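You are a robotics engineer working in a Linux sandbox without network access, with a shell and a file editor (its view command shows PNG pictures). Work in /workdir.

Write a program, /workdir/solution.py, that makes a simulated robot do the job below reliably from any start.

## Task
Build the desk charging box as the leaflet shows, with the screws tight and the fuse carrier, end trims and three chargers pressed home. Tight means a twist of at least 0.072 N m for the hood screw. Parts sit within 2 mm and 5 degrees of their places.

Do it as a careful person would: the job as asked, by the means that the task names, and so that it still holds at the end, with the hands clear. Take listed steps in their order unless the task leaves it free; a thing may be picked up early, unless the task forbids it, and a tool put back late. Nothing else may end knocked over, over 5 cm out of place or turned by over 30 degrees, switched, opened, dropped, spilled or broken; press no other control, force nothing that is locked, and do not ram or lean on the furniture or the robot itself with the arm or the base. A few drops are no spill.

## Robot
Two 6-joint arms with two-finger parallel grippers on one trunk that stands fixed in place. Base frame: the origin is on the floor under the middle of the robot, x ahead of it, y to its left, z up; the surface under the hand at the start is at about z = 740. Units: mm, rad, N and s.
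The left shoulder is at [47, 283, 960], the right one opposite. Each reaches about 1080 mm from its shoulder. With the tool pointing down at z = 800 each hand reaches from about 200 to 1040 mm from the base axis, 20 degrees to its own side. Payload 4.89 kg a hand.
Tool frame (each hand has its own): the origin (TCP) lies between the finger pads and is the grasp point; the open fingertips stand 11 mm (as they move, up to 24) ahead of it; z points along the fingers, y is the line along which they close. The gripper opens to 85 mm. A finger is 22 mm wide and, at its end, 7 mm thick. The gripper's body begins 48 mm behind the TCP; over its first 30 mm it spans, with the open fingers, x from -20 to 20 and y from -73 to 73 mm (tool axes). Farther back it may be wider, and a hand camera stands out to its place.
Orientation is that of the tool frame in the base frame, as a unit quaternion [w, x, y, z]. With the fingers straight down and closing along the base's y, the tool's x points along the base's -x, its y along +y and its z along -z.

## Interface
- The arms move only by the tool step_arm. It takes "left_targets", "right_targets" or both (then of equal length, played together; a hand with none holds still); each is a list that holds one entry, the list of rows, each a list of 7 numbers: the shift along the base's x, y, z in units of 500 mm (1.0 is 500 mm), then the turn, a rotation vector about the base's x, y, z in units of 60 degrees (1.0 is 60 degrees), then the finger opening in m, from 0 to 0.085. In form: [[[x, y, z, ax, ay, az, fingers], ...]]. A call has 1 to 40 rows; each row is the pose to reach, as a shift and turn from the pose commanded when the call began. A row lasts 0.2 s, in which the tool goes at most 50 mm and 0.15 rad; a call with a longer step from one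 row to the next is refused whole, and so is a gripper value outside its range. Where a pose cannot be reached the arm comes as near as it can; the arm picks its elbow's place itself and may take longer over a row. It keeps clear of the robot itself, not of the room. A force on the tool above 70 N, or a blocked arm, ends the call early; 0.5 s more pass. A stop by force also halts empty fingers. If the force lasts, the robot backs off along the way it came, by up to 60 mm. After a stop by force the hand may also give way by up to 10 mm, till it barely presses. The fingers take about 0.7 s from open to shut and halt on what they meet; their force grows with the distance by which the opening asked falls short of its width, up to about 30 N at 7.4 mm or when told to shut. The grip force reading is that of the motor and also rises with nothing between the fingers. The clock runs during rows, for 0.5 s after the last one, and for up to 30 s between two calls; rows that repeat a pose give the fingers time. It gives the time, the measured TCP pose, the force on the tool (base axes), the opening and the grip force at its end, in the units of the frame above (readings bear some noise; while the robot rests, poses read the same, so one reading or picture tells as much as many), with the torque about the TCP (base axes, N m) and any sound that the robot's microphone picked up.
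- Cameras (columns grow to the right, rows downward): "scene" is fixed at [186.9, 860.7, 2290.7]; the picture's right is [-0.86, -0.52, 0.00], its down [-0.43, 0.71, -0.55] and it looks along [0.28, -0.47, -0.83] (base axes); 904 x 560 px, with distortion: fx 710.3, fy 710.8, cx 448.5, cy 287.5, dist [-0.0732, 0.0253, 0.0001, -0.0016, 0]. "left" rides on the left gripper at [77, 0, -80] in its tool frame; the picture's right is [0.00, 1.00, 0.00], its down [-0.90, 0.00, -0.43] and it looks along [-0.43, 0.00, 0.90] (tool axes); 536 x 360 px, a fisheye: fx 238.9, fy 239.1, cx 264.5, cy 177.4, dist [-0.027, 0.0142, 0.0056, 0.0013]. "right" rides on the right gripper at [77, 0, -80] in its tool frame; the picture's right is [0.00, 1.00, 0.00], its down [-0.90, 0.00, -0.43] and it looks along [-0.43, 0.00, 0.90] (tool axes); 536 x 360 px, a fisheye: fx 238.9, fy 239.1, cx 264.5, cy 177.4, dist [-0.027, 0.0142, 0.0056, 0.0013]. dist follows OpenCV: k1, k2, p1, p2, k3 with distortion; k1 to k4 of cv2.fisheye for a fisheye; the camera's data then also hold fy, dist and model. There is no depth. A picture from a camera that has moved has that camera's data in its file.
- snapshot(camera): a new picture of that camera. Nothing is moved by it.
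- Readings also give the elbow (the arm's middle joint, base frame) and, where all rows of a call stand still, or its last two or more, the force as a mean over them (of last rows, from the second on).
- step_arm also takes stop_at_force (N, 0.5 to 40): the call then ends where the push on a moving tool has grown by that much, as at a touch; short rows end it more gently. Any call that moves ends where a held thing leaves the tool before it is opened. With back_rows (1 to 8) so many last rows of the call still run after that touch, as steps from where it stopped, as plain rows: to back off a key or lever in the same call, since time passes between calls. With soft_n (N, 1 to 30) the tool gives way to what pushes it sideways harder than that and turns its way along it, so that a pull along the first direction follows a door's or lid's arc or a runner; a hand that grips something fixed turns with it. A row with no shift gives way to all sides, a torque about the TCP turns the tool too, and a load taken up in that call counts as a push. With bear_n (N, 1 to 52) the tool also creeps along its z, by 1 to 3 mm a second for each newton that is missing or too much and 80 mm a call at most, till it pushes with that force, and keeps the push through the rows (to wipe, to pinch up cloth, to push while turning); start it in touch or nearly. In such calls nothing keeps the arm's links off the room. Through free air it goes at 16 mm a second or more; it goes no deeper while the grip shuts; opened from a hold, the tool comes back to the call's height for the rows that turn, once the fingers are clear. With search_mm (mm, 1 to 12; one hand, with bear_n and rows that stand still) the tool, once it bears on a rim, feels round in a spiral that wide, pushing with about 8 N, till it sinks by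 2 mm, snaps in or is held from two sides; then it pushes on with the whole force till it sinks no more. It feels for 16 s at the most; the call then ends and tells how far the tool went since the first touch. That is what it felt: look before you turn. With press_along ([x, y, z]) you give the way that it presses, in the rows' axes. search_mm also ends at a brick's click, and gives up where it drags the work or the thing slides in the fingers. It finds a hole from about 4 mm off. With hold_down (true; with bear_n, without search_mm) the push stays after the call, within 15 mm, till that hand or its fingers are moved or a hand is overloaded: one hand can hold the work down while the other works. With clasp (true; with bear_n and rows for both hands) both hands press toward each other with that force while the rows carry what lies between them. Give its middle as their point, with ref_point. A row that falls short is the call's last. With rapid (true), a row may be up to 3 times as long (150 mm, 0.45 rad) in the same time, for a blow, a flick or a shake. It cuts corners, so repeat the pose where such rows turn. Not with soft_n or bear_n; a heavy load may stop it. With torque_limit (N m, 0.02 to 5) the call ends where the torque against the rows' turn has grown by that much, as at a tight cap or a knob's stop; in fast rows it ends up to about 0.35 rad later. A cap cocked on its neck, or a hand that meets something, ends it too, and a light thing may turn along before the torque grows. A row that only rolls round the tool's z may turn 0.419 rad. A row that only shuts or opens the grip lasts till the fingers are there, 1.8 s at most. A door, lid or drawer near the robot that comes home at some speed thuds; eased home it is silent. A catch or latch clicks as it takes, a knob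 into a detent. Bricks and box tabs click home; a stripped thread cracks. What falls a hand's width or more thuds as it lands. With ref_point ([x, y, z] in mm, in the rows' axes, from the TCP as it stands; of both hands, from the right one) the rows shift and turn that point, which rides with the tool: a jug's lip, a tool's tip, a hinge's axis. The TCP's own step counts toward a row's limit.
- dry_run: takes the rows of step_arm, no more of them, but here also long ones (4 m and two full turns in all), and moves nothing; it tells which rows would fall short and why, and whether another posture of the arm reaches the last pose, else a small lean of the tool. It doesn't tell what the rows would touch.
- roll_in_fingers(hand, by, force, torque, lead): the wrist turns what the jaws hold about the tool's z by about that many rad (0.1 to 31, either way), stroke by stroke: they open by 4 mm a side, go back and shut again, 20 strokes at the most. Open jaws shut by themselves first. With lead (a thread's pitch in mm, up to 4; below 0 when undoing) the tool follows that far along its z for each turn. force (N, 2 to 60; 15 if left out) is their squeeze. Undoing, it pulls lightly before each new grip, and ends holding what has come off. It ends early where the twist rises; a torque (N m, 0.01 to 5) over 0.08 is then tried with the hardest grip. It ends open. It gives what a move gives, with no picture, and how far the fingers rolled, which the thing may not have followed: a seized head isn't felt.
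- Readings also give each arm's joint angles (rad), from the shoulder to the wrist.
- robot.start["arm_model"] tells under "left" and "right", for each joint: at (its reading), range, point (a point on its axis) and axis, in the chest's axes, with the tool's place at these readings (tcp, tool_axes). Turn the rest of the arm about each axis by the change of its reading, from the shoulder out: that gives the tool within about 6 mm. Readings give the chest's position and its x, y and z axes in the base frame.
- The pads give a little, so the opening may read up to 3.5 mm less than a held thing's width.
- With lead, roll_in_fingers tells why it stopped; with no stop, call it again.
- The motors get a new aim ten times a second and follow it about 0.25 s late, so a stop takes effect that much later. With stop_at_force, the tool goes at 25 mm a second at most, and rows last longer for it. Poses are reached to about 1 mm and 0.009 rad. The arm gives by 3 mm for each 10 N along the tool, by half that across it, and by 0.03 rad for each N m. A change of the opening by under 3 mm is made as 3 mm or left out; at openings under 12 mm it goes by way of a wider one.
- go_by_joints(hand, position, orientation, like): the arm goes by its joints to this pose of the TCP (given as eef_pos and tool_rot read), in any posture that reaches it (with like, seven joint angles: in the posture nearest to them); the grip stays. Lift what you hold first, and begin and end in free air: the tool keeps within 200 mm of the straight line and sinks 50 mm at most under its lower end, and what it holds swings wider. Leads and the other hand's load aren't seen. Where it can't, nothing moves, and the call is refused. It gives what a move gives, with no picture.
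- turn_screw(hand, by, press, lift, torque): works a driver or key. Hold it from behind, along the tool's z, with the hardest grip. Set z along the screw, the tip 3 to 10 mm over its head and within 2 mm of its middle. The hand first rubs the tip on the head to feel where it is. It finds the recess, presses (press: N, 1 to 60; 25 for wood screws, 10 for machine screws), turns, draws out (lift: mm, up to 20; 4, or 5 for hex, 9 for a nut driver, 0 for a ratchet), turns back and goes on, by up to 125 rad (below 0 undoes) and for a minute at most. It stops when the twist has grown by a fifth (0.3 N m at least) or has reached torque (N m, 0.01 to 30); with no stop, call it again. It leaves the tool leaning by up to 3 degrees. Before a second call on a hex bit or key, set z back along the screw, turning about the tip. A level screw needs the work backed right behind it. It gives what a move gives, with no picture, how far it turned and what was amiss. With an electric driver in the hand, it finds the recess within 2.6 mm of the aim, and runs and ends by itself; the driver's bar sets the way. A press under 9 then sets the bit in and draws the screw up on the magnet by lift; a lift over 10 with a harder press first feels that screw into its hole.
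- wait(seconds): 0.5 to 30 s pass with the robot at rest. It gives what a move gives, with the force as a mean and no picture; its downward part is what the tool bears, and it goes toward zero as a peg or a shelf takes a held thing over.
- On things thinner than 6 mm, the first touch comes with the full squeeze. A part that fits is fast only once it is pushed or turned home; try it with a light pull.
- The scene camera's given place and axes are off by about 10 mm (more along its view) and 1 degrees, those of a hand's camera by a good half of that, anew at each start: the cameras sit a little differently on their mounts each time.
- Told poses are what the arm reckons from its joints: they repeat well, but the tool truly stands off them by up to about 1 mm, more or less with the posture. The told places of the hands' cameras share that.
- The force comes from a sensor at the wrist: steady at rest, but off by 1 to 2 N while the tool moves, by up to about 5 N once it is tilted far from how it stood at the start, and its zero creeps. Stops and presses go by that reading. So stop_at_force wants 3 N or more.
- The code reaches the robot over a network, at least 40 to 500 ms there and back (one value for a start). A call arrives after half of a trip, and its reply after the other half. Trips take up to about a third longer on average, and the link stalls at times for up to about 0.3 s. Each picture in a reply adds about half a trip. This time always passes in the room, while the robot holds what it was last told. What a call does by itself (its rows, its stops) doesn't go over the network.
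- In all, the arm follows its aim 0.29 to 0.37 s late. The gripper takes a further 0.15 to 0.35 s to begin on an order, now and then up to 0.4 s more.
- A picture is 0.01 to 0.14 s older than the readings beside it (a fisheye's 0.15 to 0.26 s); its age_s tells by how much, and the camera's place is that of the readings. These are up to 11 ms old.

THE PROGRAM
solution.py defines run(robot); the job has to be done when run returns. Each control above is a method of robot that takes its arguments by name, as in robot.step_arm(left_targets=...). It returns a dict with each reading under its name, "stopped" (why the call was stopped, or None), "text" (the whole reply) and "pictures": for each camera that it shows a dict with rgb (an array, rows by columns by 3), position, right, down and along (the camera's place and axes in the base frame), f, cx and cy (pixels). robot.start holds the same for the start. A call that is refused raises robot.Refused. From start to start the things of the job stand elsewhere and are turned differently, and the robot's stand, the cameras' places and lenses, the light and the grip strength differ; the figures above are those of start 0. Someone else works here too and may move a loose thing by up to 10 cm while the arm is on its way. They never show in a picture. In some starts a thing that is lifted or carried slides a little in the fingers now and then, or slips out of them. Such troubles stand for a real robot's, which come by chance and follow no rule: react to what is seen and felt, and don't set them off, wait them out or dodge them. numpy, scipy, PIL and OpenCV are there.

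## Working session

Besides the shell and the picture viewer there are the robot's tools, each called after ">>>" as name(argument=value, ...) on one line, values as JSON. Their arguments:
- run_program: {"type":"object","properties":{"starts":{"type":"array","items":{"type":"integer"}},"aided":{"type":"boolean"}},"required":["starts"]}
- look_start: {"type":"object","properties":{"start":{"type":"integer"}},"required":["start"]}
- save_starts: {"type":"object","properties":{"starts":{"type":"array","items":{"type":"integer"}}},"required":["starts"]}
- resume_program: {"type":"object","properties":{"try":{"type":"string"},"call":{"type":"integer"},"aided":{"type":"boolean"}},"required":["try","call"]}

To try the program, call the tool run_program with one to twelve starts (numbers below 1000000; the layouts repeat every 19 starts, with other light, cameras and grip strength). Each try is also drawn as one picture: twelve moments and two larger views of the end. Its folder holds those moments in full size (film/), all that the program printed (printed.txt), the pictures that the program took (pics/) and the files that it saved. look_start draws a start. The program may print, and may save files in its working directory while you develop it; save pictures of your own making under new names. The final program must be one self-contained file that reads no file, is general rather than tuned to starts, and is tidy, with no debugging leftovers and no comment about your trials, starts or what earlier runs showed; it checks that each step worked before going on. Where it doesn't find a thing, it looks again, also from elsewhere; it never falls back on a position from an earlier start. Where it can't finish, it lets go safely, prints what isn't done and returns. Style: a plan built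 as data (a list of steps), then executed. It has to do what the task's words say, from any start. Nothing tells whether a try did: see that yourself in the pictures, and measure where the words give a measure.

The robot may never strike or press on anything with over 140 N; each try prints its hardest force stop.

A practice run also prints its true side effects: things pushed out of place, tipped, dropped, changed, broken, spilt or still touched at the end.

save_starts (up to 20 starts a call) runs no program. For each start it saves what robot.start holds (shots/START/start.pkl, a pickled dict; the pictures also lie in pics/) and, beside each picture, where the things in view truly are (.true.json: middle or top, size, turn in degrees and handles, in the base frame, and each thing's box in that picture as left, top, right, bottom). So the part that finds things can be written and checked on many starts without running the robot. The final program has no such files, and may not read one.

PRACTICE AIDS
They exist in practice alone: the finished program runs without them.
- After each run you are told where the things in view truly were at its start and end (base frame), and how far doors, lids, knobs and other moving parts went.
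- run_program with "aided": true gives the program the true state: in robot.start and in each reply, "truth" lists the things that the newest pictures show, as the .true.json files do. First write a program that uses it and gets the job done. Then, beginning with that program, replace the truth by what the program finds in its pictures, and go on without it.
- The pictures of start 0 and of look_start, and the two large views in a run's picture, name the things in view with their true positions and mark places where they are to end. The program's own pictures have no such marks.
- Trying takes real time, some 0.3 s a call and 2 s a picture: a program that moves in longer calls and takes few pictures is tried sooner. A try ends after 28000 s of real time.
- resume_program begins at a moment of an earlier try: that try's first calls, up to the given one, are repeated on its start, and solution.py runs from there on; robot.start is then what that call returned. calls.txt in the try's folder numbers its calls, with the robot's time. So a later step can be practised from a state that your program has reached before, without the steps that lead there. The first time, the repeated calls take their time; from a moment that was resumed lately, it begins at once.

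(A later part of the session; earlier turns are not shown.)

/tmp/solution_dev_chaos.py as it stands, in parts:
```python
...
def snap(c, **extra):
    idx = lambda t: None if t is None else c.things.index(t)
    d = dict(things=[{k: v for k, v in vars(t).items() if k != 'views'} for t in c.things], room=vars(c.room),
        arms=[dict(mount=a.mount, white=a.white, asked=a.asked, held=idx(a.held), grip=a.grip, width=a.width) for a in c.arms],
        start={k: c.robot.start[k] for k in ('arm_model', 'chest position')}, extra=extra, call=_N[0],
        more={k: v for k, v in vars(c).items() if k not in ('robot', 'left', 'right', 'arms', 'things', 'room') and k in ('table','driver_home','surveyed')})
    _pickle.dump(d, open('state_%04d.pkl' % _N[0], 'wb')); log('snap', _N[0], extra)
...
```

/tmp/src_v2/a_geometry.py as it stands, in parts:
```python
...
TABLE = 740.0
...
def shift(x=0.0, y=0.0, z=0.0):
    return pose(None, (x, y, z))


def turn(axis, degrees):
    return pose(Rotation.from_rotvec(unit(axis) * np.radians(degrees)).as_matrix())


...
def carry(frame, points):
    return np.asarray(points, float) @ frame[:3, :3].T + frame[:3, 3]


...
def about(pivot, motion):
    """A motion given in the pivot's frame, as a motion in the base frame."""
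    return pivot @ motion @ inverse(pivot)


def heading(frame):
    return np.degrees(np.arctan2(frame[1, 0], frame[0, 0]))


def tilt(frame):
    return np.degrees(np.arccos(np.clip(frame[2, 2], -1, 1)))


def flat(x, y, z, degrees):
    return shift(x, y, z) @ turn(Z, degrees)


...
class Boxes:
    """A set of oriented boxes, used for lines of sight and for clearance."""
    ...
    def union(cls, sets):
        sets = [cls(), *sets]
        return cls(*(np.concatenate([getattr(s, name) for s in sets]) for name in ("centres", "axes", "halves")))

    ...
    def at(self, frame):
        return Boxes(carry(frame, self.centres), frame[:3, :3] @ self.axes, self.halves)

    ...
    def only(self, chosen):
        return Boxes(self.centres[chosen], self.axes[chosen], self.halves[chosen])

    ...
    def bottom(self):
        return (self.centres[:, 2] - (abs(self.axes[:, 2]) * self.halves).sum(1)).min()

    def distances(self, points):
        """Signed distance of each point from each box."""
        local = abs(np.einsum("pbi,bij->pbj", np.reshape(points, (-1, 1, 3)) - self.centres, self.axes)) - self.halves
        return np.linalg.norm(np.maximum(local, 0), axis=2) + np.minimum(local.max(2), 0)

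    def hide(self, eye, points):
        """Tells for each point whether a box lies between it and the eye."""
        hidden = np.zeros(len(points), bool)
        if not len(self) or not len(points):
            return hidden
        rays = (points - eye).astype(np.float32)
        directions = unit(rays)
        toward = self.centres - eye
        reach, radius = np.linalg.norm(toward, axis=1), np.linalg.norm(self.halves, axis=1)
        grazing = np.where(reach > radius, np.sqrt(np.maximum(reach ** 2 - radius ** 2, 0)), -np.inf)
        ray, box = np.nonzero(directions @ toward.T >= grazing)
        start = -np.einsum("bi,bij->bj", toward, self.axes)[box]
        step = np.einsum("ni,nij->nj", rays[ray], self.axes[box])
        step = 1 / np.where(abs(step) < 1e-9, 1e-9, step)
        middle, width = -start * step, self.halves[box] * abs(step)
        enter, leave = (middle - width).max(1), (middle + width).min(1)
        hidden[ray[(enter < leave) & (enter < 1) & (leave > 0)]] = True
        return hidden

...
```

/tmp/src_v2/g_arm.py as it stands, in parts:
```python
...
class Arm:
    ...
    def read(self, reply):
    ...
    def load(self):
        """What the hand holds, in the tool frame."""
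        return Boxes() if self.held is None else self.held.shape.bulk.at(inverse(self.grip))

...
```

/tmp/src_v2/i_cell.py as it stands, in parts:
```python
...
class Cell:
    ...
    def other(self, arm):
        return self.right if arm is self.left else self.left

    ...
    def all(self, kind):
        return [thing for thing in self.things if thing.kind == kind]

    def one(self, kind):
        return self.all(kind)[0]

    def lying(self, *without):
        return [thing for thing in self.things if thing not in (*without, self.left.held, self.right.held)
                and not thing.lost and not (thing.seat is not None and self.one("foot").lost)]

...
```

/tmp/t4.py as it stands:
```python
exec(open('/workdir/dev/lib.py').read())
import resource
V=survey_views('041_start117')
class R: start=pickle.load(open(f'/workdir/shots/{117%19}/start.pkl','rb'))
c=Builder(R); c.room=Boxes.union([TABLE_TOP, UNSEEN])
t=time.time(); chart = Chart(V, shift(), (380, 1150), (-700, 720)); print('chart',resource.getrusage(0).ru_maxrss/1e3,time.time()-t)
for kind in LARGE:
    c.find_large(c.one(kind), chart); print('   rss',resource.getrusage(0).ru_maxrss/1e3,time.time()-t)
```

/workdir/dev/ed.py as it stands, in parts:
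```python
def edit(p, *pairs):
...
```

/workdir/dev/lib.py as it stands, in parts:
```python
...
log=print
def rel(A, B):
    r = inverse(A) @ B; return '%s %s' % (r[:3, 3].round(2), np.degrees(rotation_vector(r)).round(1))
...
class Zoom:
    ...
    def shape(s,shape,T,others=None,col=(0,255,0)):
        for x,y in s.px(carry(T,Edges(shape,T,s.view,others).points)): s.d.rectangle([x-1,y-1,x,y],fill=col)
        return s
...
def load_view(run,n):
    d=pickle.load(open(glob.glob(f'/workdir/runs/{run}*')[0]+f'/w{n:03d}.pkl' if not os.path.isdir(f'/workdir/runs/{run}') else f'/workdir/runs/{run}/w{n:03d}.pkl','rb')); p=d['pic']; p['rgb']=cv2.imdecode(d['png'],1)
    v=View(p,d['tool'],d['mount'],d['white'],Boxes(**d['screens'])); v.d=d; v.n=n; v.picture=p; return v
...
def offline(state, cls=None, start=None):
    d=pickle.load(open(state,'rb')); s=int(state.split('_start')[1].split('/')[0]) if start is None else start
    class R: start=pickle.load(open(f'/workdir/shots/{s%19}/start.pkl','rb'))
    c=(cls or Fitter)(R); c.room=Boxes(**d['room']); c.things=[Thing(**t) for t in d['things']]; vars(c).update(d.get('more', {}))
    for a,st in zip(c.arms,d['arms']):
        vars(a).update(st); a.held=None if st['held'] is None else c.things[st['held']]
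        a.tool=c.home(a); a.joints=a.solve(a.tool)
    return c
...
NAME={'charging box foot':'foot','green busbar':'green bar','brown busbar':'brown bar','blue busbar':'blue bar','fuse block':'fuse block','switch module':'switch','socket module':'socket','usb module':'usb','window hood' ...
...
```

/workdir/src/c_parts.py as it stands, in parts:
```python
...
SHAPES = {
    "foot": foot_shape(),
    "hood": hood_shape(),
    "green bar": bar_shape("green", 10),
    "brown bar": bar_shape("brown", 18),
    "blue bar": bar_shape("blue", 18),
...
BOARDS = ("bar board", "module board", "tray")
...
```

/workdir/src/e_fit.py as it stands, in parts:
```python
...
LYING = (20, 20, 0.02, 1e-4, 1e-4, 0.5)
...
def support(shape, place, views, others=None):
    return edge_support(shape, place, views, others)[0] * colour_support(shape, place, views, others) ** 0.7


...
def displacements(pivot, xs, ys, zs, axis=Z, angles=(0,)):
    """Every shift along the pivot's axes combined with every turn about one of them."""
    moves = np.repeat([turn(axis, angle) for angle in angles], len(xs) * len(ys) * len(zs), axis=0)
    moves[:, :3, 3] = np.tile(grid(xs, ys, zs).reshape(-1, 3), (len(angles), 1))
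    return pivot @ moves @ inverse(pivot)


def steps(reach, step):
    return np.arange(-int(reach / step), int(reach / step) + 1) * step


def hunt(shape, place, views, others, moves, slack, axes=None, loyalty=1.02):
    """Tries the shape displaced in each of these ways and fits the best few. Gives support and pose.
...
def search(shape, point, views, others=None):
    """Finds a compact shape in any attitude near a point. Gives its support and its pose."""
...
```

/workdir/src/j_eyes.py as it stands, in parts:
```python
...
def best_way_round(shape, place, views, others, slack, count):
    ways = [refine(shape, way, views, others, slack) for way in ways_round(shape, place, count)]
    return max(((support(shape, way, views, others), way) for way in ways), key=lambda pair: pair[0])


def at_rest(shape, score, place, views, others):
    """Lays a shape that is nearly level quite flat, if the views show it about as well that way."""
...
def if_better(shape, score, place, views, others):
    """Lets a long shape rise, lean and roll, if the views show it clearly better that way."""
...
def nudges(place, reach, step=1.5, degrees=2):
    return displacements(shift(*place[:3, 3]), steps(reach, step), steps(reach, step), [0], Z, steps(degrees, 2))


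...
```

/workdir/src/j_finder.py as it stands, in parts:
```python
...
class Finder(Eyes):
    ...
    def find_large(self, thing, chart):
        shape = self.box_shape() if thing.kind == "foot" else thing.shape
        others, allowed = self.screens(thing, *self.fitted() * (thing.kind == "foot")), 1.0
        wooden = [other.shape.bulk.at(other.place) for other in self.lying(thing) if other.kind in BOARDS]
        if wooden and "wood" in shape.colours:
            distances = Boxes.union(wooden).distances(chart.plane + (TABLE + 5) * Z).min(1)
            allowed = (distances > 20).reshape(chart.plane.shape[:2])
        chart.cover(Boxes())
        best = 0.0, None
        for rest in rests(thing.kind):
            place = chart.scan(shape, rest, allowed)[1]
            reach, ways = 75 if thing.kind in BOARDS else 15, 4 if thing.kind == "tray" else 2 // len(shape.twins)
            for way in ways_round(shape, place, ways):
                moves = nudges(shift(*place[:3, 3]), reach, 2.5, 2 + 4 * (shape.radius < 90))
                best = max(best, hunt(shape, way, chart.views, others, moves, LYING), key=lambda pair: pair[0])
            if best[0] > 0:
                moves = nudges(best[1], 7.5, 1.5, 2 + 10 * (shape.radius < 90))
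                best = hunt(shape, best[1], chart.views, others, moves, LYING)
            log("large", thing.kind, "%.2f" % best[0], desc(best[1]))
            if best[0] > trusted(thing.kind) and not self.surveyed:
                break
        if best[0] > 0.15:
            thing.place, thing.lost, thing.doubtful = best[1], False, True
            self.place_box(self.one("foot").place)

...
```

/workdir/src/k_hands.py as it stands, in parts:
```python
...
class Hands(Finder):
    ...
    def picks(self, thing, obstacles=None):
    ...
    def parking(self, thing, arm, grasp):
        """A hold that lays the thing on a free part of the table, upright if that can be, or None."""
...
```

```bash
cd /workdir; cat > /tmp/e4.py <<'E'
exec(open('/workdir/dev/ed.py').read())
edit('src/j_finder.py',
 ('''        wooden = [other.shape.bulk.at(other.place) for other in self.lying(thing) if other.kind in BOARDS]
''','''        wooden = [other.shape.bulk.at(other.place).only([0]) for other in self.lying(thing) if other.kind in BOARDS]
'''))
edit('src/a_geometry.py',
 ('''            return hidden
        rays = (points''','''            return hidden
        if len(points) > 8000:
            return np.concatenate([self.hide(eye, part) for part in np.array_split(points, len(points) // 4000)])
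        rays = (points'''))
edit('dev/full.py',
 ('''    snap(c)
def run''','''    import resource; log('RSS', resource.getrusage(0).ru_maxrss // 1000)
    snap(c)
def run'''))
E
python3 /tmp/e4.py; python3 /tmp/t4.py | tail -8; cat > /tmp/t11.py <<'E'
exec(open('/workdir/dev/lib.py').read())
import re
for run,kind in (('041_start119','blue bar'),('041_start122','brown bar'),('041_start124','brown bar'),('041_start120','blue bar'),('041_start121','green bar')):
    L=open(f'/workdir/runs/{run}/log.txt').read().split('\n')
    st=sorted(glob.glob(f'/workdir/runs/{run}/state*'))[0]; c=offline(st,Builder)
    for i,l in enumerate(L):
        if 'TROUBLE' in l and 'do not get at' in l:
            j=max(k for k in range(i) if 'examine '+kind in L[k])
            nxt=[int(re.search(r'picture (\d+)',x)[1]) for x in L[i:] if '  picture' in x]
            if not nxt: continue
            v=load_view(run,nxt[0]); seen=collections.Counter()
            if kind not in [k for k,_ in v.d['things']]: continue
            for k,p in v.d['things']: c.all(k)[seen[k]].place=p; seen[k]+=1
            t=c.one(kind); c.troubles=int(re.search(r'\) (\d)',[x for x in L[:i] if 'STEP' in x][-1])[1])
            P=c.picks(t)
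            print(run,c.troubles,rel(c.one('foot').place,t.place),L[j+1][-45:],len(P),[(round(p.grasp.width,1),p.play,round(p.cost,2),bool(c.parking(t,p.arm,p.grasp))) for p in P[:1]])
E
python3 /tmp/t11.py
```

```text
large bar board 0.72 p [828.1 -65.3 740. ] yaw -0.1 tilt 0.0
   rss 219.628 34.690956830978394
large module board 0.57 p [749.5 280.2 740. ] yaw -0.1 tilt 0.0
   rss 219.628 40.55368709564209
large tray 0.44 p [ 713.1 -409.6  740. ] yaw -0.2 tilt 0.0
   rss 219.628 55.79342794418335
large stand 0.75 p [ 914.6 -422.1  740. ] yaw 1.6 tilt 0.0
   rss 219.756 59.01840424537659
041_start119 1 [25.26 18.73 15.87] [73.   1.6  1.6] ]   TRUTH d[ 1.4  0.3 -0.2] yaw -0 tilt 73/81 16 [(np.float64(18.7), 3.0, np.float64(2.53), True)]
041_start119 2 [25.26 18.68 16.02] [73.   1.6  1.5] ]   TRUTH d[ 1.   0.3 -0.2] yaw -0 tilt 73/81 16 [(np.float64(18.7), 3.0, np.float64(2.73), True)]
041_start119 4 [25.67 19.34 16.76] [70.   1.7  1.4] 91s]   TRUTH d[0.5 0.8 1. ] yaw -0 tilt 70/81 48 [(np.float64(18.6), 3.0, np.float64(1.66), True)]
041_start119 5 [25.59 18.82 16.73] [70.   1.8  1.5] 18s]   TRUTH d[0.8 0.7 1. ] yaw -0 tilt 70/81 48 [(np.float64(18.6), 3.0, np.float64(1.76), True)]
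041_start119 7 [25.33 19.14 16.63] [74.   1.6  1.6] 05s]   TRUTH d[0.7 0.5 0.2] yaw -0 tilt 74/81 48 [(np.float64(18.7), 3.0, np.float64(1.64), True)]
041_start119 8 [25.19 19.   16.53] [74.   1.6  1.6] 33s]   TRUTH d[0.7 0.2 0.2] yaw -0 tilt 74/81 48 [(np.float64(18.7), 3.0, np.float64(1.66), True)]
041_start122 1 [ 36.15 -27.32  17.26] [  0.2 127.3 127.3] ]   TRUTH d[-0.5  0.   0.2] yaw -1 tilt 90/90 32 [(np.float64(18.0), 7.0, np.float64(1.99), True)]
041_start122 2 [ 36.55 -27.27  17.15] [  -0.1 -127.3 -127.3] ]   TRUTH d[-0.2 -0.5  0.2] yaw -0 tilt 90/90 36 [(np.float64(18.0), 7.0, np.float64(2.07), True)]
041_start122 4 [ 36.29 -27.26  17.1 ] [  -0.1 -127.3 -127.3] ]   TRUTH d[-0.4 -0.1  0.2] yaw -0 tilt 90/90 36 [(np.float64(18.0), 7.0, np.float64(2.34), True)]
041_start122 5 [ 36.55 -27.32  17.06] [  -0.1 -127.2 -127.2] ]   TRUTH d[-0.3 -0.4  0.2] yaw -0 tilt 90/90 36 [(np.float64(18.0), 7.0, np.float64(2.01), True)]
041_start122 7 [ 36.43 -27.21  17.06] [  -0.1 -127.2 -127.3] ]   TRUTH d[-0.3 -0.4  0.2] yaw -0 tilt 90/90 36 [(np.float64(18.0), 7.0, np.float64(2.23), True)]
041_start122 8 [ 36.48 -27.21  17.12] [  -0.1 -127.2 -127.3] ]   TRUTH d[-0.3 -0.3  0.2] yaw -1 tilt 90/90 36 [(np.float64(18.0), 7.0, np.float64(2.12), True)]
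041_start124 1 [37.19 -1.67 25.33] [123.7  -0.6   1.6]    TRUTH d[ 1.  -1.8  0. ] yaw -0 tilt 124/30 108 [(np.float64(17.7), 7.0, np.float64(0.54), True)]
041_start124 2 [38.77 -1.79 25.53] [123.7  -0.6   1.6]    TRUTH d[-0.  -0.3  0. ] yaw -0 tilt 124/30 108 [(np.float64(17.7), 7.0, np.float64(0.7), True)]
041_start124 4 [37.79 -0.28  0.61] [ 0.   0.1 -0.1]   TRUTH d[ -6.3  -6.5 -11. ] yaw -1 tilt 0/30 0 []
041_start124 5 [ 38.4  -13.87  10.53] [-53.    0.6   1.2] s]   TRUTH d[-1.8 -2.3 -4.5] yaw 0 tilt 53/30 92 [(np.float64(17.4), 7.0, np.float64(1.02), True)]
041_start120 1 [32.12 15.12  2.62] [  1.1 126.8 126.8]   TRUTH d[ -6.   -0.8 -14.5] yaw -2 tilt 90/0 0 []
041_start120 2 [32.72 15.98  2.69] [   0.4 -127.  -127. ]   TRUTH d[ -5.1  -1.1 -14.5] yaw -0 tilt 90/0 0 []
041_start121 4 [359.95  81.33   9.47] [   8.1 -163.3  -69.4] ]   TRUTH d[-0.2 -2.   0.7] yaw -0 tilt 134/0 108 [(np.float64(10.7), 7.0, np.float64(0.67), True)]
041_start121 5 [362.29  81.72   9.46] [   8.  -163.4  -69.4] ]   TRUTH d[-0.4  0.4  0.7] yaw -0 tilt 134/0 108 [(np.float64(10.7), 7.0, np.float64(0.74), True)]
```

```bash
cd /workdir; cat > /tmp/t12.py <<'E'
exec(open('/workdir/dev/lib.py').read())
import re
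cases=[]
for d in sorted(glob.glob('/workdir/runs/04[01]*')):
    run=os.path.basename(d); L=open(d+'/log.txt').read().split('\n')
    for i,l in enumerate(L):
        m=re.search(r'examine (\w+ bar) ([\d.]+) (.*)',l)
        if not m: continue
        ns=[]; j=i-1
        while j>0 and not re.search(r'\] (STEP|examine|large|take|drag|set aside|searching)',L[j]):
            p=re.search(r'  picture (\d+)',L[j])
            if p: ns.insert(0,int(p[1]))
            j-=1
        four=any('  lane' in x for x in L[i-3:i]); ns=ns[-4 if four else -2:]
        if len(ns)<2: continue
        d0=pickle.load(open(f'{d}/w{ns[-1]:03d}.pkl','rb'))
        T=[t for t in d0['truth'] or [] if NAME.get(t['name'])==m[1]]
        if not T or m[1] not in dict(d0['things']): continue
        T=T[0]
        if T['tilt']==0 and abs(T['centre'][2]-762-SHAPES[m[1]].high[2]/2)<1 and 'large' not in L[j] and float(m[2])>.5: continue
        cases.append((run,m[1],ns,T,m[2],m[3]))
pickle.dump(cases,open('/tmp/barcases.pkl','wb')); print(len(cases),collections.Counter(len(c[2]) for c in cases))
E
python3 /tmp/t12.py; cat > /tmp/t13.py <<'E'
exec(open('/workdir/dev/lib.py').read())
import sys
log=lambda *a:None
cases=pickle.load(open('/tmp/barcases.pkl','rb'))
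def new(shape,place,views,others):
    place = hunt(shape, place, views, others, nudges(shift(*carry(place,shape.middle)), 9), LYING)[1]
    leans = np.degrees(steps(9, 3) / shape.radius)
    def slid(place,axis,angles,reach):
        moves = displacements(flat(*carry(place, shape.middle), heading(place)), [0], steps(reach, 1.5), steps(reach, 1.5), axis, angles)
        return hunt(shape, place, views, others, moves, (5, 5, 5, 0.05, 0.05, 0.05))
    first=(support(shape,place,views,others),place)
    place=slid(place,Y,leans,9)[1]
    pivot=flat(*carry(place, shape.middle), heading(place))
    tr=[slid(about(pivot,turn(X,roll))@place,X,[0],12) for roll in steps(90,30)]
    tr=[at_rest(shape,*t,views,others) for t in tr]+[first]
    def merit(t):
        sunk=others.distances(carry(t[1],shape.middle+np.outer(steps(120,20),X))).min()
        level=abs(t[1][2,1:3]).max()>np.cos(.15)
        return t[0]*(1.15 if level else 1)*(0.5 if sunk<0 else 1)*(0.5 if shape.bulk.at(t[1]).bottom()<TABLE-2.5 else 1)
    return max(tr,key=merit)
def old(shape,place,views,others):
    place = hunt(shape, place, views, others, nudges(shift(*carry(place,shape.middle)), 9), LYING)[1]
    score, place = best_way_round(shape, place, views, others, LYING, 1)
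    return if_better(shape, score, place, views, others) if score<.5 else (score,place)
k=int(sys.argv[1]); out=[]
for run,kind,ns,T,sc,ds in cases[k::2]:
    V=[load_view(run,n) for n in ns]; th=V[-1].d['things']; shape=SHAPES[kind]
    others=Boxes.union([SHAPES[q].boxes.at(p) for q,p in th if q!=kind]); P0=dict(th)[kind]
    row=[]
    for f in (old,new):
        t=time.time(); s,P=f(shape,P0,V,others); e=carry(P,shape.middle)-T['centre']; e=np.hypot(e@P[:3,0],0),np.linalg.norm(e-(e@P[:3,0])*P[:3,0])
        fold=lambda t: min(t,180-t); row+=[s,*e,abs(fold(tilt(P))-fold(T['tilt']))]
    print(run[:3],run[-3:],kind[:3],ns[-1],len(ns),'t%d'%T['tilt'],'old %.2f %4.1f %4.1f %3.0f | new %.2f %4.1f %4.1f %3.0f'%tuple(row),'%.0fs'%(time.time()-t),flush=True)
E
(OMP_NUM_THREADS=1 OPENBLAS_NUM_THREADS=1 python3 /tmp/t13.py 0 > /tmp/o0.txt & OMP_NUM_THREADS=1 OPENBLAS_NUM_THREADS=1 python3 /tmp/t13.py 1 > /tmp/o1.txt; wait); cat /tmp/o0.txt /tmp/o1.txt | sort > /tmp/o.txt; awk '{o=($10>3||$11>20); n=($16>3||$17>20); C[$5]++; O[$5]+=o; N[$5]+=n} END{for(k in C) print k, C[k], "old bad", O[k], "new bad", N[k]}' /tmp/o.txt; awk '($16>3||$17>20)' /tmp/o.txt | head -50
```

```text
143 Counter({2: 82, 4: 61})
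2 82 old bad 47 new bad 38
4 61 old bad 19 new bad 15
040 114 gre 56 2 t21 old 0.82  6.6  8.5  21 | new 0.68  8.3  1.4  21 3s
040 114 gre 67 2 t25 old 0.33  0.0 19.8  46 | new 0.49  2.3 17.9  49 3s
040 114 gre 69 2 t25 old 0.45 12.2 11.1  61 | new 0.27  7.3 22.0   6 2s
040 114 gre 71 2 t25 old 0.39 15.9  8.2  62 | new 0.48 11.6  6.2  25 3s
040 114 gre 78 2 t25 old 0.81  0.2  0.9  49 | new 0.82  0.3  0.9  47 3s
040 116 gre 54 2 t0 old 0.64  0.8  0.1   0 | new 0.72  0.5  4.4   0 3s
040 118 blu 91 2 t90 old 0.74  8.4  4.8  11 | new 0.77  6.5  6.5  33 3s
040 120 blu 106 2 t0 old 0.70  0.0  9.8  54 | new 0.66  0.6  5.6  90 3s
040 120 blu 109 2 t0 old 0.80  0.4  8.0  44 | new 0.76  0.4  4.2  83 3s
040 120 blu 112 2 t25 old 0.20 50.5 40.4  25 | new 0.27 49.2 42.9  11 3s
040 120 blu 117 2 t25 old 0.70  4.7  2.3  16 | new 0.68  4.0  2.9  41 3s
040 126 gre 59 2 t24 old 0.57  0.6  1.4  21 | new 0.69  0.9  4.9  26 3s
040 126 gre 65 2 t25 old 0.63  2.3  3.2  20 | new 0.75  1.4  5.1  16 3s
040 126 gre 71 2 t25 old 0.66  0.2  1.8  21 | new 0.62  0.2  2.3  25 3s
040 126 gre 74 2 t25 old 0.57  0.1  1.3  22 | new 0.66  2.3  4.5  18 3s
040 126 gre 77 2 t25 old 0.41  3.9  2.0  22 | new 0.67  4.7  4.7  25 3s
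040 126 gre 83 2 t25 old 0.45  1.4  2.2  65 | new 0.71  1.1  4.6  13 3s
040 126 gre 86 2 t25 old 0.42  1.8  2.9  65 | new 0.71  2.0  3.5   9 3s
040 126 gre 89 2 t25 old 0.38  3.4  2.7  65 | new 0.61  0.5  2.4  25 3s
040 128 blu 105 2 t0 old 0.51  0.8  4.0   0 | new 0.81  0.2  4.9  38 3s
040 128 blu 108 2 t13 old 0.74  0.9  5.3  32 | new 0.69  0.3  2.0  71 3s
040 128 blu 111 2 t25 old 0.36 20.0 34.0  14 | new 0.36 16.7 31.2  27 3s
040 128 blu 114 2 t25 old 0.32  6.7 30.3  14 | new 0.42 10.1 20.4  10 3s
040 128 blu 120 2 t25 old 0.67  0.6  0.6  12 | new 0.68  0.9  6.2  15 4s
040 128 blu 123 2 t25 old 0.35 21.2 75.4  28 | new 0.23 19.0 68.6  12 2s
040 128 blu 125 2 t25 old 0.34 20.0 73.6  28 | new 0.27 17.8 62.3  11 2s
040 128 blu 127 2 t25 old 0.44 16.3 87.4  17 | new 0.33 19.3 74.4  28 2s
040 128 blu 132 2 t25 old 0.57  4.1  7.7  43 | new 0.55  4.3  6.1  65 3s
040 128 blu 135 2 t25 old 0.70  2.6  3.3  44 | new 0.70  0.8  3.5  43 4s
040 128 blu 138 2 t25 old 0.63  0.2  4.4  44 | new 0.61  1.2  2.5  65 4s
040 128 blu 141 2 t25 old 0.73  2.2  3.7  44 | new 0.87  1.4  6.7  44 3s
040 128 blu 147 2 t25 old 0.51  0.9  4.3  36 | new 0.57  0.4  4.7  46 4s
040 128 blu 150 2 t25 old 0.26 62.5 80.4  46 | new 0.46 61.1 83.0   7 3s
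041 114 gre 60 4 t0 old 0.49  0.1  0.3   0 | new 0.66  0.7  1.9  57 7s
041 116 blu 100 2 t90 old 0.62  1.6  6.7   0 | new 0.79  1.2  4.2   6 3s
041 119 blu 167 4 t81 old 0.66  0.4  0.5   7 | new 0.70  1.0  4.1  28 6s
041 119 gre 56 4 t7 old 0.30  2.6  9.6   7 | new 0.30  3.2  9.5   7 7s
041 120 blu 125 4 t0 old 0.49 10.2 10.1  87 | new 0.35  9.7  5.7  42 6s
041 120 gre 56 4 t90 old 0.46  0.1  0.7   0 | new 0.54  0.1  1.1  49 6s
041 121 bro 165 4 t0 old 0.52 10.5 14.0   0 | new 0.56 10.5 13.3   0 7s
041 121 gre 104 4 t8 old 0.33 12.5  4.8   8 | new 0.29 12.0 20.0  82 6s
041 121 gre 111 4 t8 old 0.33  1.2 19.8   8 | new 0.36  0.7 28.1   3 7s
041 121 gre 116 4 t101 old 0.27  0.5  5.6  79 | new 0.39  2.7  8.9  11 6s
041 121 gre 123 4 t101 old 0.38  0.1 14.5  11 | new 0.48  1.0 19.3  21 6s
041 121 gre 131 2 t0 old 0.69  2.0  0.7  46 | new 0.81  0.3  1.3  32 3s
041 121 gre 133 2 t0 old 0.67  0.4  0.8  46 | new 0.86  0.3  2.1  43 3s
041 121 gre 135 2 t0 old 0.66  0.2  0.8  46 | new 0.85  0.1  2.0  44 3s
041 124 bro 101 4 t30 old 0.54  0.0  5.4  31 | new 0.50  0.1  2.8  60 7s
041 124 bro 78 4 t30 old 0.56  2.0  0.2  26 | new 0.49  2.8  4.3  30 7s
041 124 bro 86 4 t30 old 0.60  1.2  4.2  26 | new 0.59  2.2  3.1  26 7s
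```

```bash
cd /workdir && ls && wc -l src/*.py && free -m && nproc
```

```text
dev
pics
runs
shots
solution.py
src
start0
   186 src/a_geometry.py
   123 src/b_shape.py
   110 src/c_parts.py
   119 src/d_camera.py
   379 src/e_fit.py
   107 src/f_screws.py
   123 src/f_tchart.py
   152 src/g_arm.py
   157 src/h_grasps.py
   216 src/i_cell.py
   222 src/j_eyes.py
   221 src/j_finder.py
   389 src/k_hands.py
   213 src/m_fitter.py
   214 src/n_screwer.py
   100 src/p_plan.py
  3031 total
               total        used        free      shared  buff/cache   available
Mem:            3984         384        3242          13         619        3600
Swap:              0           0           0
2
```

```bash
cd /workdir && cat src/j_eyes.py
```

```text
# ---------------------------------------------------------------- measuring things

ON_TABLE = (5, 5, 0.1, 0.0005, 0.0005, 0.05)
CLEARLY = 0.55  # the support that is asked where a mistake is likely


def trusted(kind):
    """The support from which a thing counts as seen."""
    return 0.7 if kind == "screw" else 0.4


@functools.cache
def assembly(members):
    return Shape.joined([(SHAPES[kind], offset) for kind, offset in members])


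def ways_round(shape, place, count):
    """So many ways to turn a shape on its spot."""
    pivot = shift(*carry(place, shape.middle * (0, 0, 1)))
    return [about(pivot, turn(Z, 360 * k / count)) @ place for k in range(count)]


def best_way_round(shape, place, views, others, slack, count):
    ways = [refine(shape, way, views, others, slack) for way in ways_round(shape, place, count)]
    return max(((support(shape, way, views, others), way) for way in ways), key=lambda pair: pair[0])


def at_rest(shape, score, place, views, others):
    """Lays a shape that is nearly level quite flat, if the views show it about as well that way."""
    up = place[:3, abs(place[2, :3]).argmax()]
    up = up * np.sign(up[2])
    if up[2] < np.cos(0.14):
        return score, place
    level = about(shift(*carry(place, shape.middle)), pose(Rotation.from_rotvec(np.cross(up, Z)).as_matrix())) @ place
    sinks = [ground - shape.bulk.at(level).bottom() for ground in (TABLE, BOARD)]
    trials = [(moved(level, sink * Z), LYING) for sink in sinks if abs(sink) < 1.6]
    for trial, slack in [*trials, (level, (5, 5, 5, 1e-4, 1e-4, 0.5))]:
        trial = refine(shape, trial, views, others, slack, reaches=(3, 2, 1.5))
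        if support(shape, trial, views, others) > 0.92 * score:
            return support(shape, trial, views, others), trial
    return score, place


def if_better(shape, score, place, views, others):
    """Lets a long shape rise, lean and roll, if the views show it clearly better that way."""
    free, leans = (score, place), np.degrees(steps(9, 3) / shape.radius)
    for axis, angles in ((Y, leans), (X, steps(45, 15)), (Y, leans)):
        pivot = flat(*carry(free[1], shape.middle), heading(free[1]))
        moves = displacements(pivot, [0], steps(6, 2), steps(6, 2), axis, angles)
        free = hunt(shape, free[1], views, others, moves, (5, 5, 5, 0.05, 0.05, 0.05), loyalty=1.1)
    free = at_rest(shape, *free, views, others)
    return free if free[0] > 1.2 * score else (score, place)


def shows_copper(kind, place, view):
    """Tells whether the top edge of a held bar is coppery: redder than green or blue, and yellower than brown."""
    along = np.sign(carry(inverse(place), view.eye)[0]) * np.arange(30, 110)
    line = carry(place, grid(along, steps(0.75, 0.25), [SHAPES[kind].high[2]]).reshape(-1, 3))
    seen = view.sees(line)
    if seen.mean() < 0.3:
        return True
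    red, yellow = -np.diff(np.log(view.colours(line[seen]).mean(0) + 0.04))
    log("  copper %.2f %.2f" % (red, yellow - red))
    return yellow > red - 0.03 if kind == "brown bar" else red > -0.15


def trim_way_up(place, views, others):
    """A trim's pose, turned over if the views call for it: its top is plain, and its underside has pockets."""
    plainness = 0.0
    for (way, sign), view in itertools.product(((place, 1), (place @ TRIM_OVER, -1)), views):
        face = carry(way, grid(steps(7.5, 0.75), steps(23, 0.75), [12.2]).reshape(-1, 3))
        seen = view.sees(face, others)
        if unit(view.eye - face.mean(0)) @ way[:3, 2] > 0.4 and seen.mean() > 0.7:
            light = view.colours(face).mean(1).reshape(21, -1).astype(np.float32) + 0.01
            grooves = 1 - light / cv2.morphologyEx(light, cv2.MORPH_CLOSE, np.ones((7, 7)))
            plainness += sign * (0.25 - np.percentile(grooves.ravel()[seen], 90))
    return place @ TRIM_OVER if plainness < 0 else place


def nudges(place, reach, step=1.5, degrees=2):
    return displacements(shift(*place[:3, 3]), steps(reach, step), steps(reach, step), [0], Z, steps(degrees, 2))


class Eyes(Cell):
    """Measures things from close by."""

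    def fitted(self):
        return [thing for thing in self.things if thing.seat is not None]

    def box_shape(self):
        members = [(thing.kind, tuple(thing.seat[:3, 3])) for thing in self.fitted() if thing.kind != "screw"]
        return assembly((("foot", (0, 0, 0)), *members))

    def place_box(self, place):
        self.one("foot").place = place
        for thing in self.fitted():
            thing.place = place @ thing.seat

    def measure_box(self, views, others=None):
        """Fits the foot and all that is on it to the views. Tells whether they show it about where it was."""
        foot = self.one("foot")
        along = np.clip(carry(inverse(foot.place), np.mean([view.tool[:3, 3] for view in views], axis=0))[0], -140, 140)
        others = Boxes.union([others or Boxes(), self.screens(foot, *self.fitted())])
        score, place = hunt(self.box_shape(), foot.place, views, others, nudges(foot.place @ shift(along), 9), ON_TABLE)
        log("  box %.2f" % score, rel(foot.place, place))
        if score > trusted("foot"):
            self.place_box(place)
        return score > trusted("foot")

    def see_box(self, views, others=None):
        if not self.measure_box(views, others):
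            self.one("foot").doubtful = True
            raise Trouble("the box does not show where it was")

    def adjust(self, thing, views, others, slack, reach=6.0):
        """Support and pose of a thing that lies within a few mm of where it is thought to be."""
        if thing.kind == "screw":
            return fit_screw(thing.place, glints(thing.centre, 14, views, others), slack, blurs=(2, 1.2, 0.5, 0.1))
        moves = displacements(shift(*thing.centre), *[steps(min(reach, 2 * free), 1.5) for free in slack[:3]])
        return hunt(thing.shape, thing.place, views, others, moves, slack, loyalty=1.25)

    def recognise(self, kind, point, views, others):
        """Support and pose of a small part near a point, in whatever attitude."""
        if kind == "screw":
            return search_screw(point, views, others)
        found = search(SHAPES[kind], point, views, others)
        centre = carry(found[1], SHAPES[kind].middle)
        if np.linalg.norm(centre - point) > 7:
            found = max(found, search(SHAPES[kind], centre, views, others), key=lambda pair: pair[0])
        score, place = at_rest(SHAPES[kind], *found, views, others)
        if kind == "trim":
            place = trim_way_up(place @ TRIM_OVER if tilt(place) > 95 else place, views, others)
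        return score, place

    def over_foot(self, thing):
        foot = self.one("foot")
        return (abs(carry(inverse(foot.place), thing.centre)) < foot.shape.high)[:2].all()

    def in_lane(self, bar, views, others):
        """Support and pose of a bar that has dropped into a free lane. It may lean there: the fingers right it."""
        foot, shape, trials = self.one("foot").place, bar.shape, []
        taken = [thing.seat[1, 3] for thing in self.fitted() if thing.kind in BARS]
        for lane, lean in itertools.product([lane for lane in LANES.values() if lane not in taken], steps(24, 8)):
            place = foot @ shift(BAR_MIDDLE, lane, FLOOR + 3.3) @ turn(X, lean) @ shift(z=-3)
            place = refine(shape, place, views, others, (1, 0.3, 0.3, 0.02, 1e-3, 1e-3), foot, (2, 1.5))
            trials.append((support(shape, place, views, others), carry(inverse(foot) @ place, shape.middle)))
        score, (x, y, _) = max(trials, key=lambda pair: pair[0])
        log("  lane %.2f" % score, round(x, 1), round(y, 1))
        return score, foot @ shift(x, y, FLOOR)

    def buried(self, point, *without):
        """Tells whether a point lies well inside something else, where the middle of a loose part cannot be."""
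        return self.screens(*without).distances(point).min() < -2.5

    def close_views(self, thing, arm=None):
        if thing.shape.radius < 80:
            distance = 125 if thing.kind == "screw" else 115 + 1.1 * thing.shape.radius
            return self.look_round(thing.centre, 2, distance, arm)
        if thing.kind == "driver":
            return self.look_round(carry(thing.place, 130 * Z), 2, 230, arm)
        ends = [carry(thing.place, thing.shape.middle + side * 0.5 * thing.shape.high[0] * X) for side in SIDES]
        views, nearest = [], arm or self.watchers(thing.centre)[0]
        along = np.linspace(-1.2, 1.2, 9)[:, None] * thing.place[:3, 0]
        avoid = Z + along
        for end in sorted(ends, key=lambda end: np.linalg.norm(end - nearest.tool[:3, 3])):
            views.append(self.look(end, 190, end + avoid, arm))
            avoid = np.r_[avoid, unit(views[-1].eye - end) + along]
        return views

    def examine(self, thing):
        """Finds out exactly how a thing lies. Tells whether it is still there."""
        views, shape, dropped_in = self.close_views(thing), thing.shape, thing.kind in BARS and self.over_foot(thing)
        if thing.kind == "foot":
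            thing.doubtful = not self.measure_box(views)
            return not thing.doubtful
        if dropped_in:
            views += self.look_round(thing.centre, 2, 170)
            self.one("foot").doubtful |= not self.measure_box(views)
        others = self.screens(thing)
        if thing.kind == "screw":
            score, place = self.recognise("screw", thing.centre, views, others)
        elif shape.radius < 50:
            kept = hunt(shape, thing.place, views, others, nudges(shift(*thing.centre), 9), FREE)
            fresh = self.recognise(thing.kind, thing.centre, views, others)
            score, place = max(fresh, at_rest(shape, *kept, views, others), key=lambda pair: pair[0])
            if thing.kind == "trim":
                turned_over = place[:3, 2] @ thing.place[:3, 2] < -0.7
                place = trim_way_up(place @ TRIM_OVER if turned_over else place, views, others)
            if self.buried(carry(place, shape.middle), thing) or (thing.misses and score < CLEARLY):
                score = 0.0
        else:
            place = hunt(shape, thing.place, views, others, nudges(shift(*thing.centre), 9), LYING)[1]
            score, place = best_way_round(shape, place, views, others, LYING, 2 // len(shape.twins))
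            if score < 0.5:
                score, place = if_better(shape, score, place, views, others)
            if dropped_in:
                log("  free %.2f" % score, rel(self.one("foot").place, place))
                lane = self.in_lane(thing, views, others)
                score, place = lane if lane[0] > 0.8 * score else (score, place)
        log("examine", thing.kind, "%.2f" % score, desc(place))
        seen = score > trusted(thing.kind) * (0.9 ** self.troubles if thing.kind in BARS else 1)
        if seen:
            thing.place, thing.doubtful = place, False
        return seen

    def confirm(self, thing, view):
        """Checks from the hand that is about to take a thing that it is still there."""
        others, slack = self.screens(thing), (2, 2, 0.5, 0.01, 0.01, 0.05)
        if thing.kind in BARS and self.over_foot(thing):
            return
        if thing.kind in BARS:
            sideways = 0.05, 2, 0.05, 1e-3, 1e-3, 0.02
            place = refine(thing.shape, thing.place, [view], others, sideways, thing.place, (3, 2, 1.5))
            score = support(thing.shape, place, [view], others)
        else:
            score, place = self.adjust(thing, [view], others, slack)
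        log("  confirm %.2f" % score, rel(thing.place, place))
        if score < trusted(thing.kind) * 0.85 ** (1 + self.troubles):
            raise thing.missed(f"the {thing.kind} does not show where it was")
        thing.place = place
```

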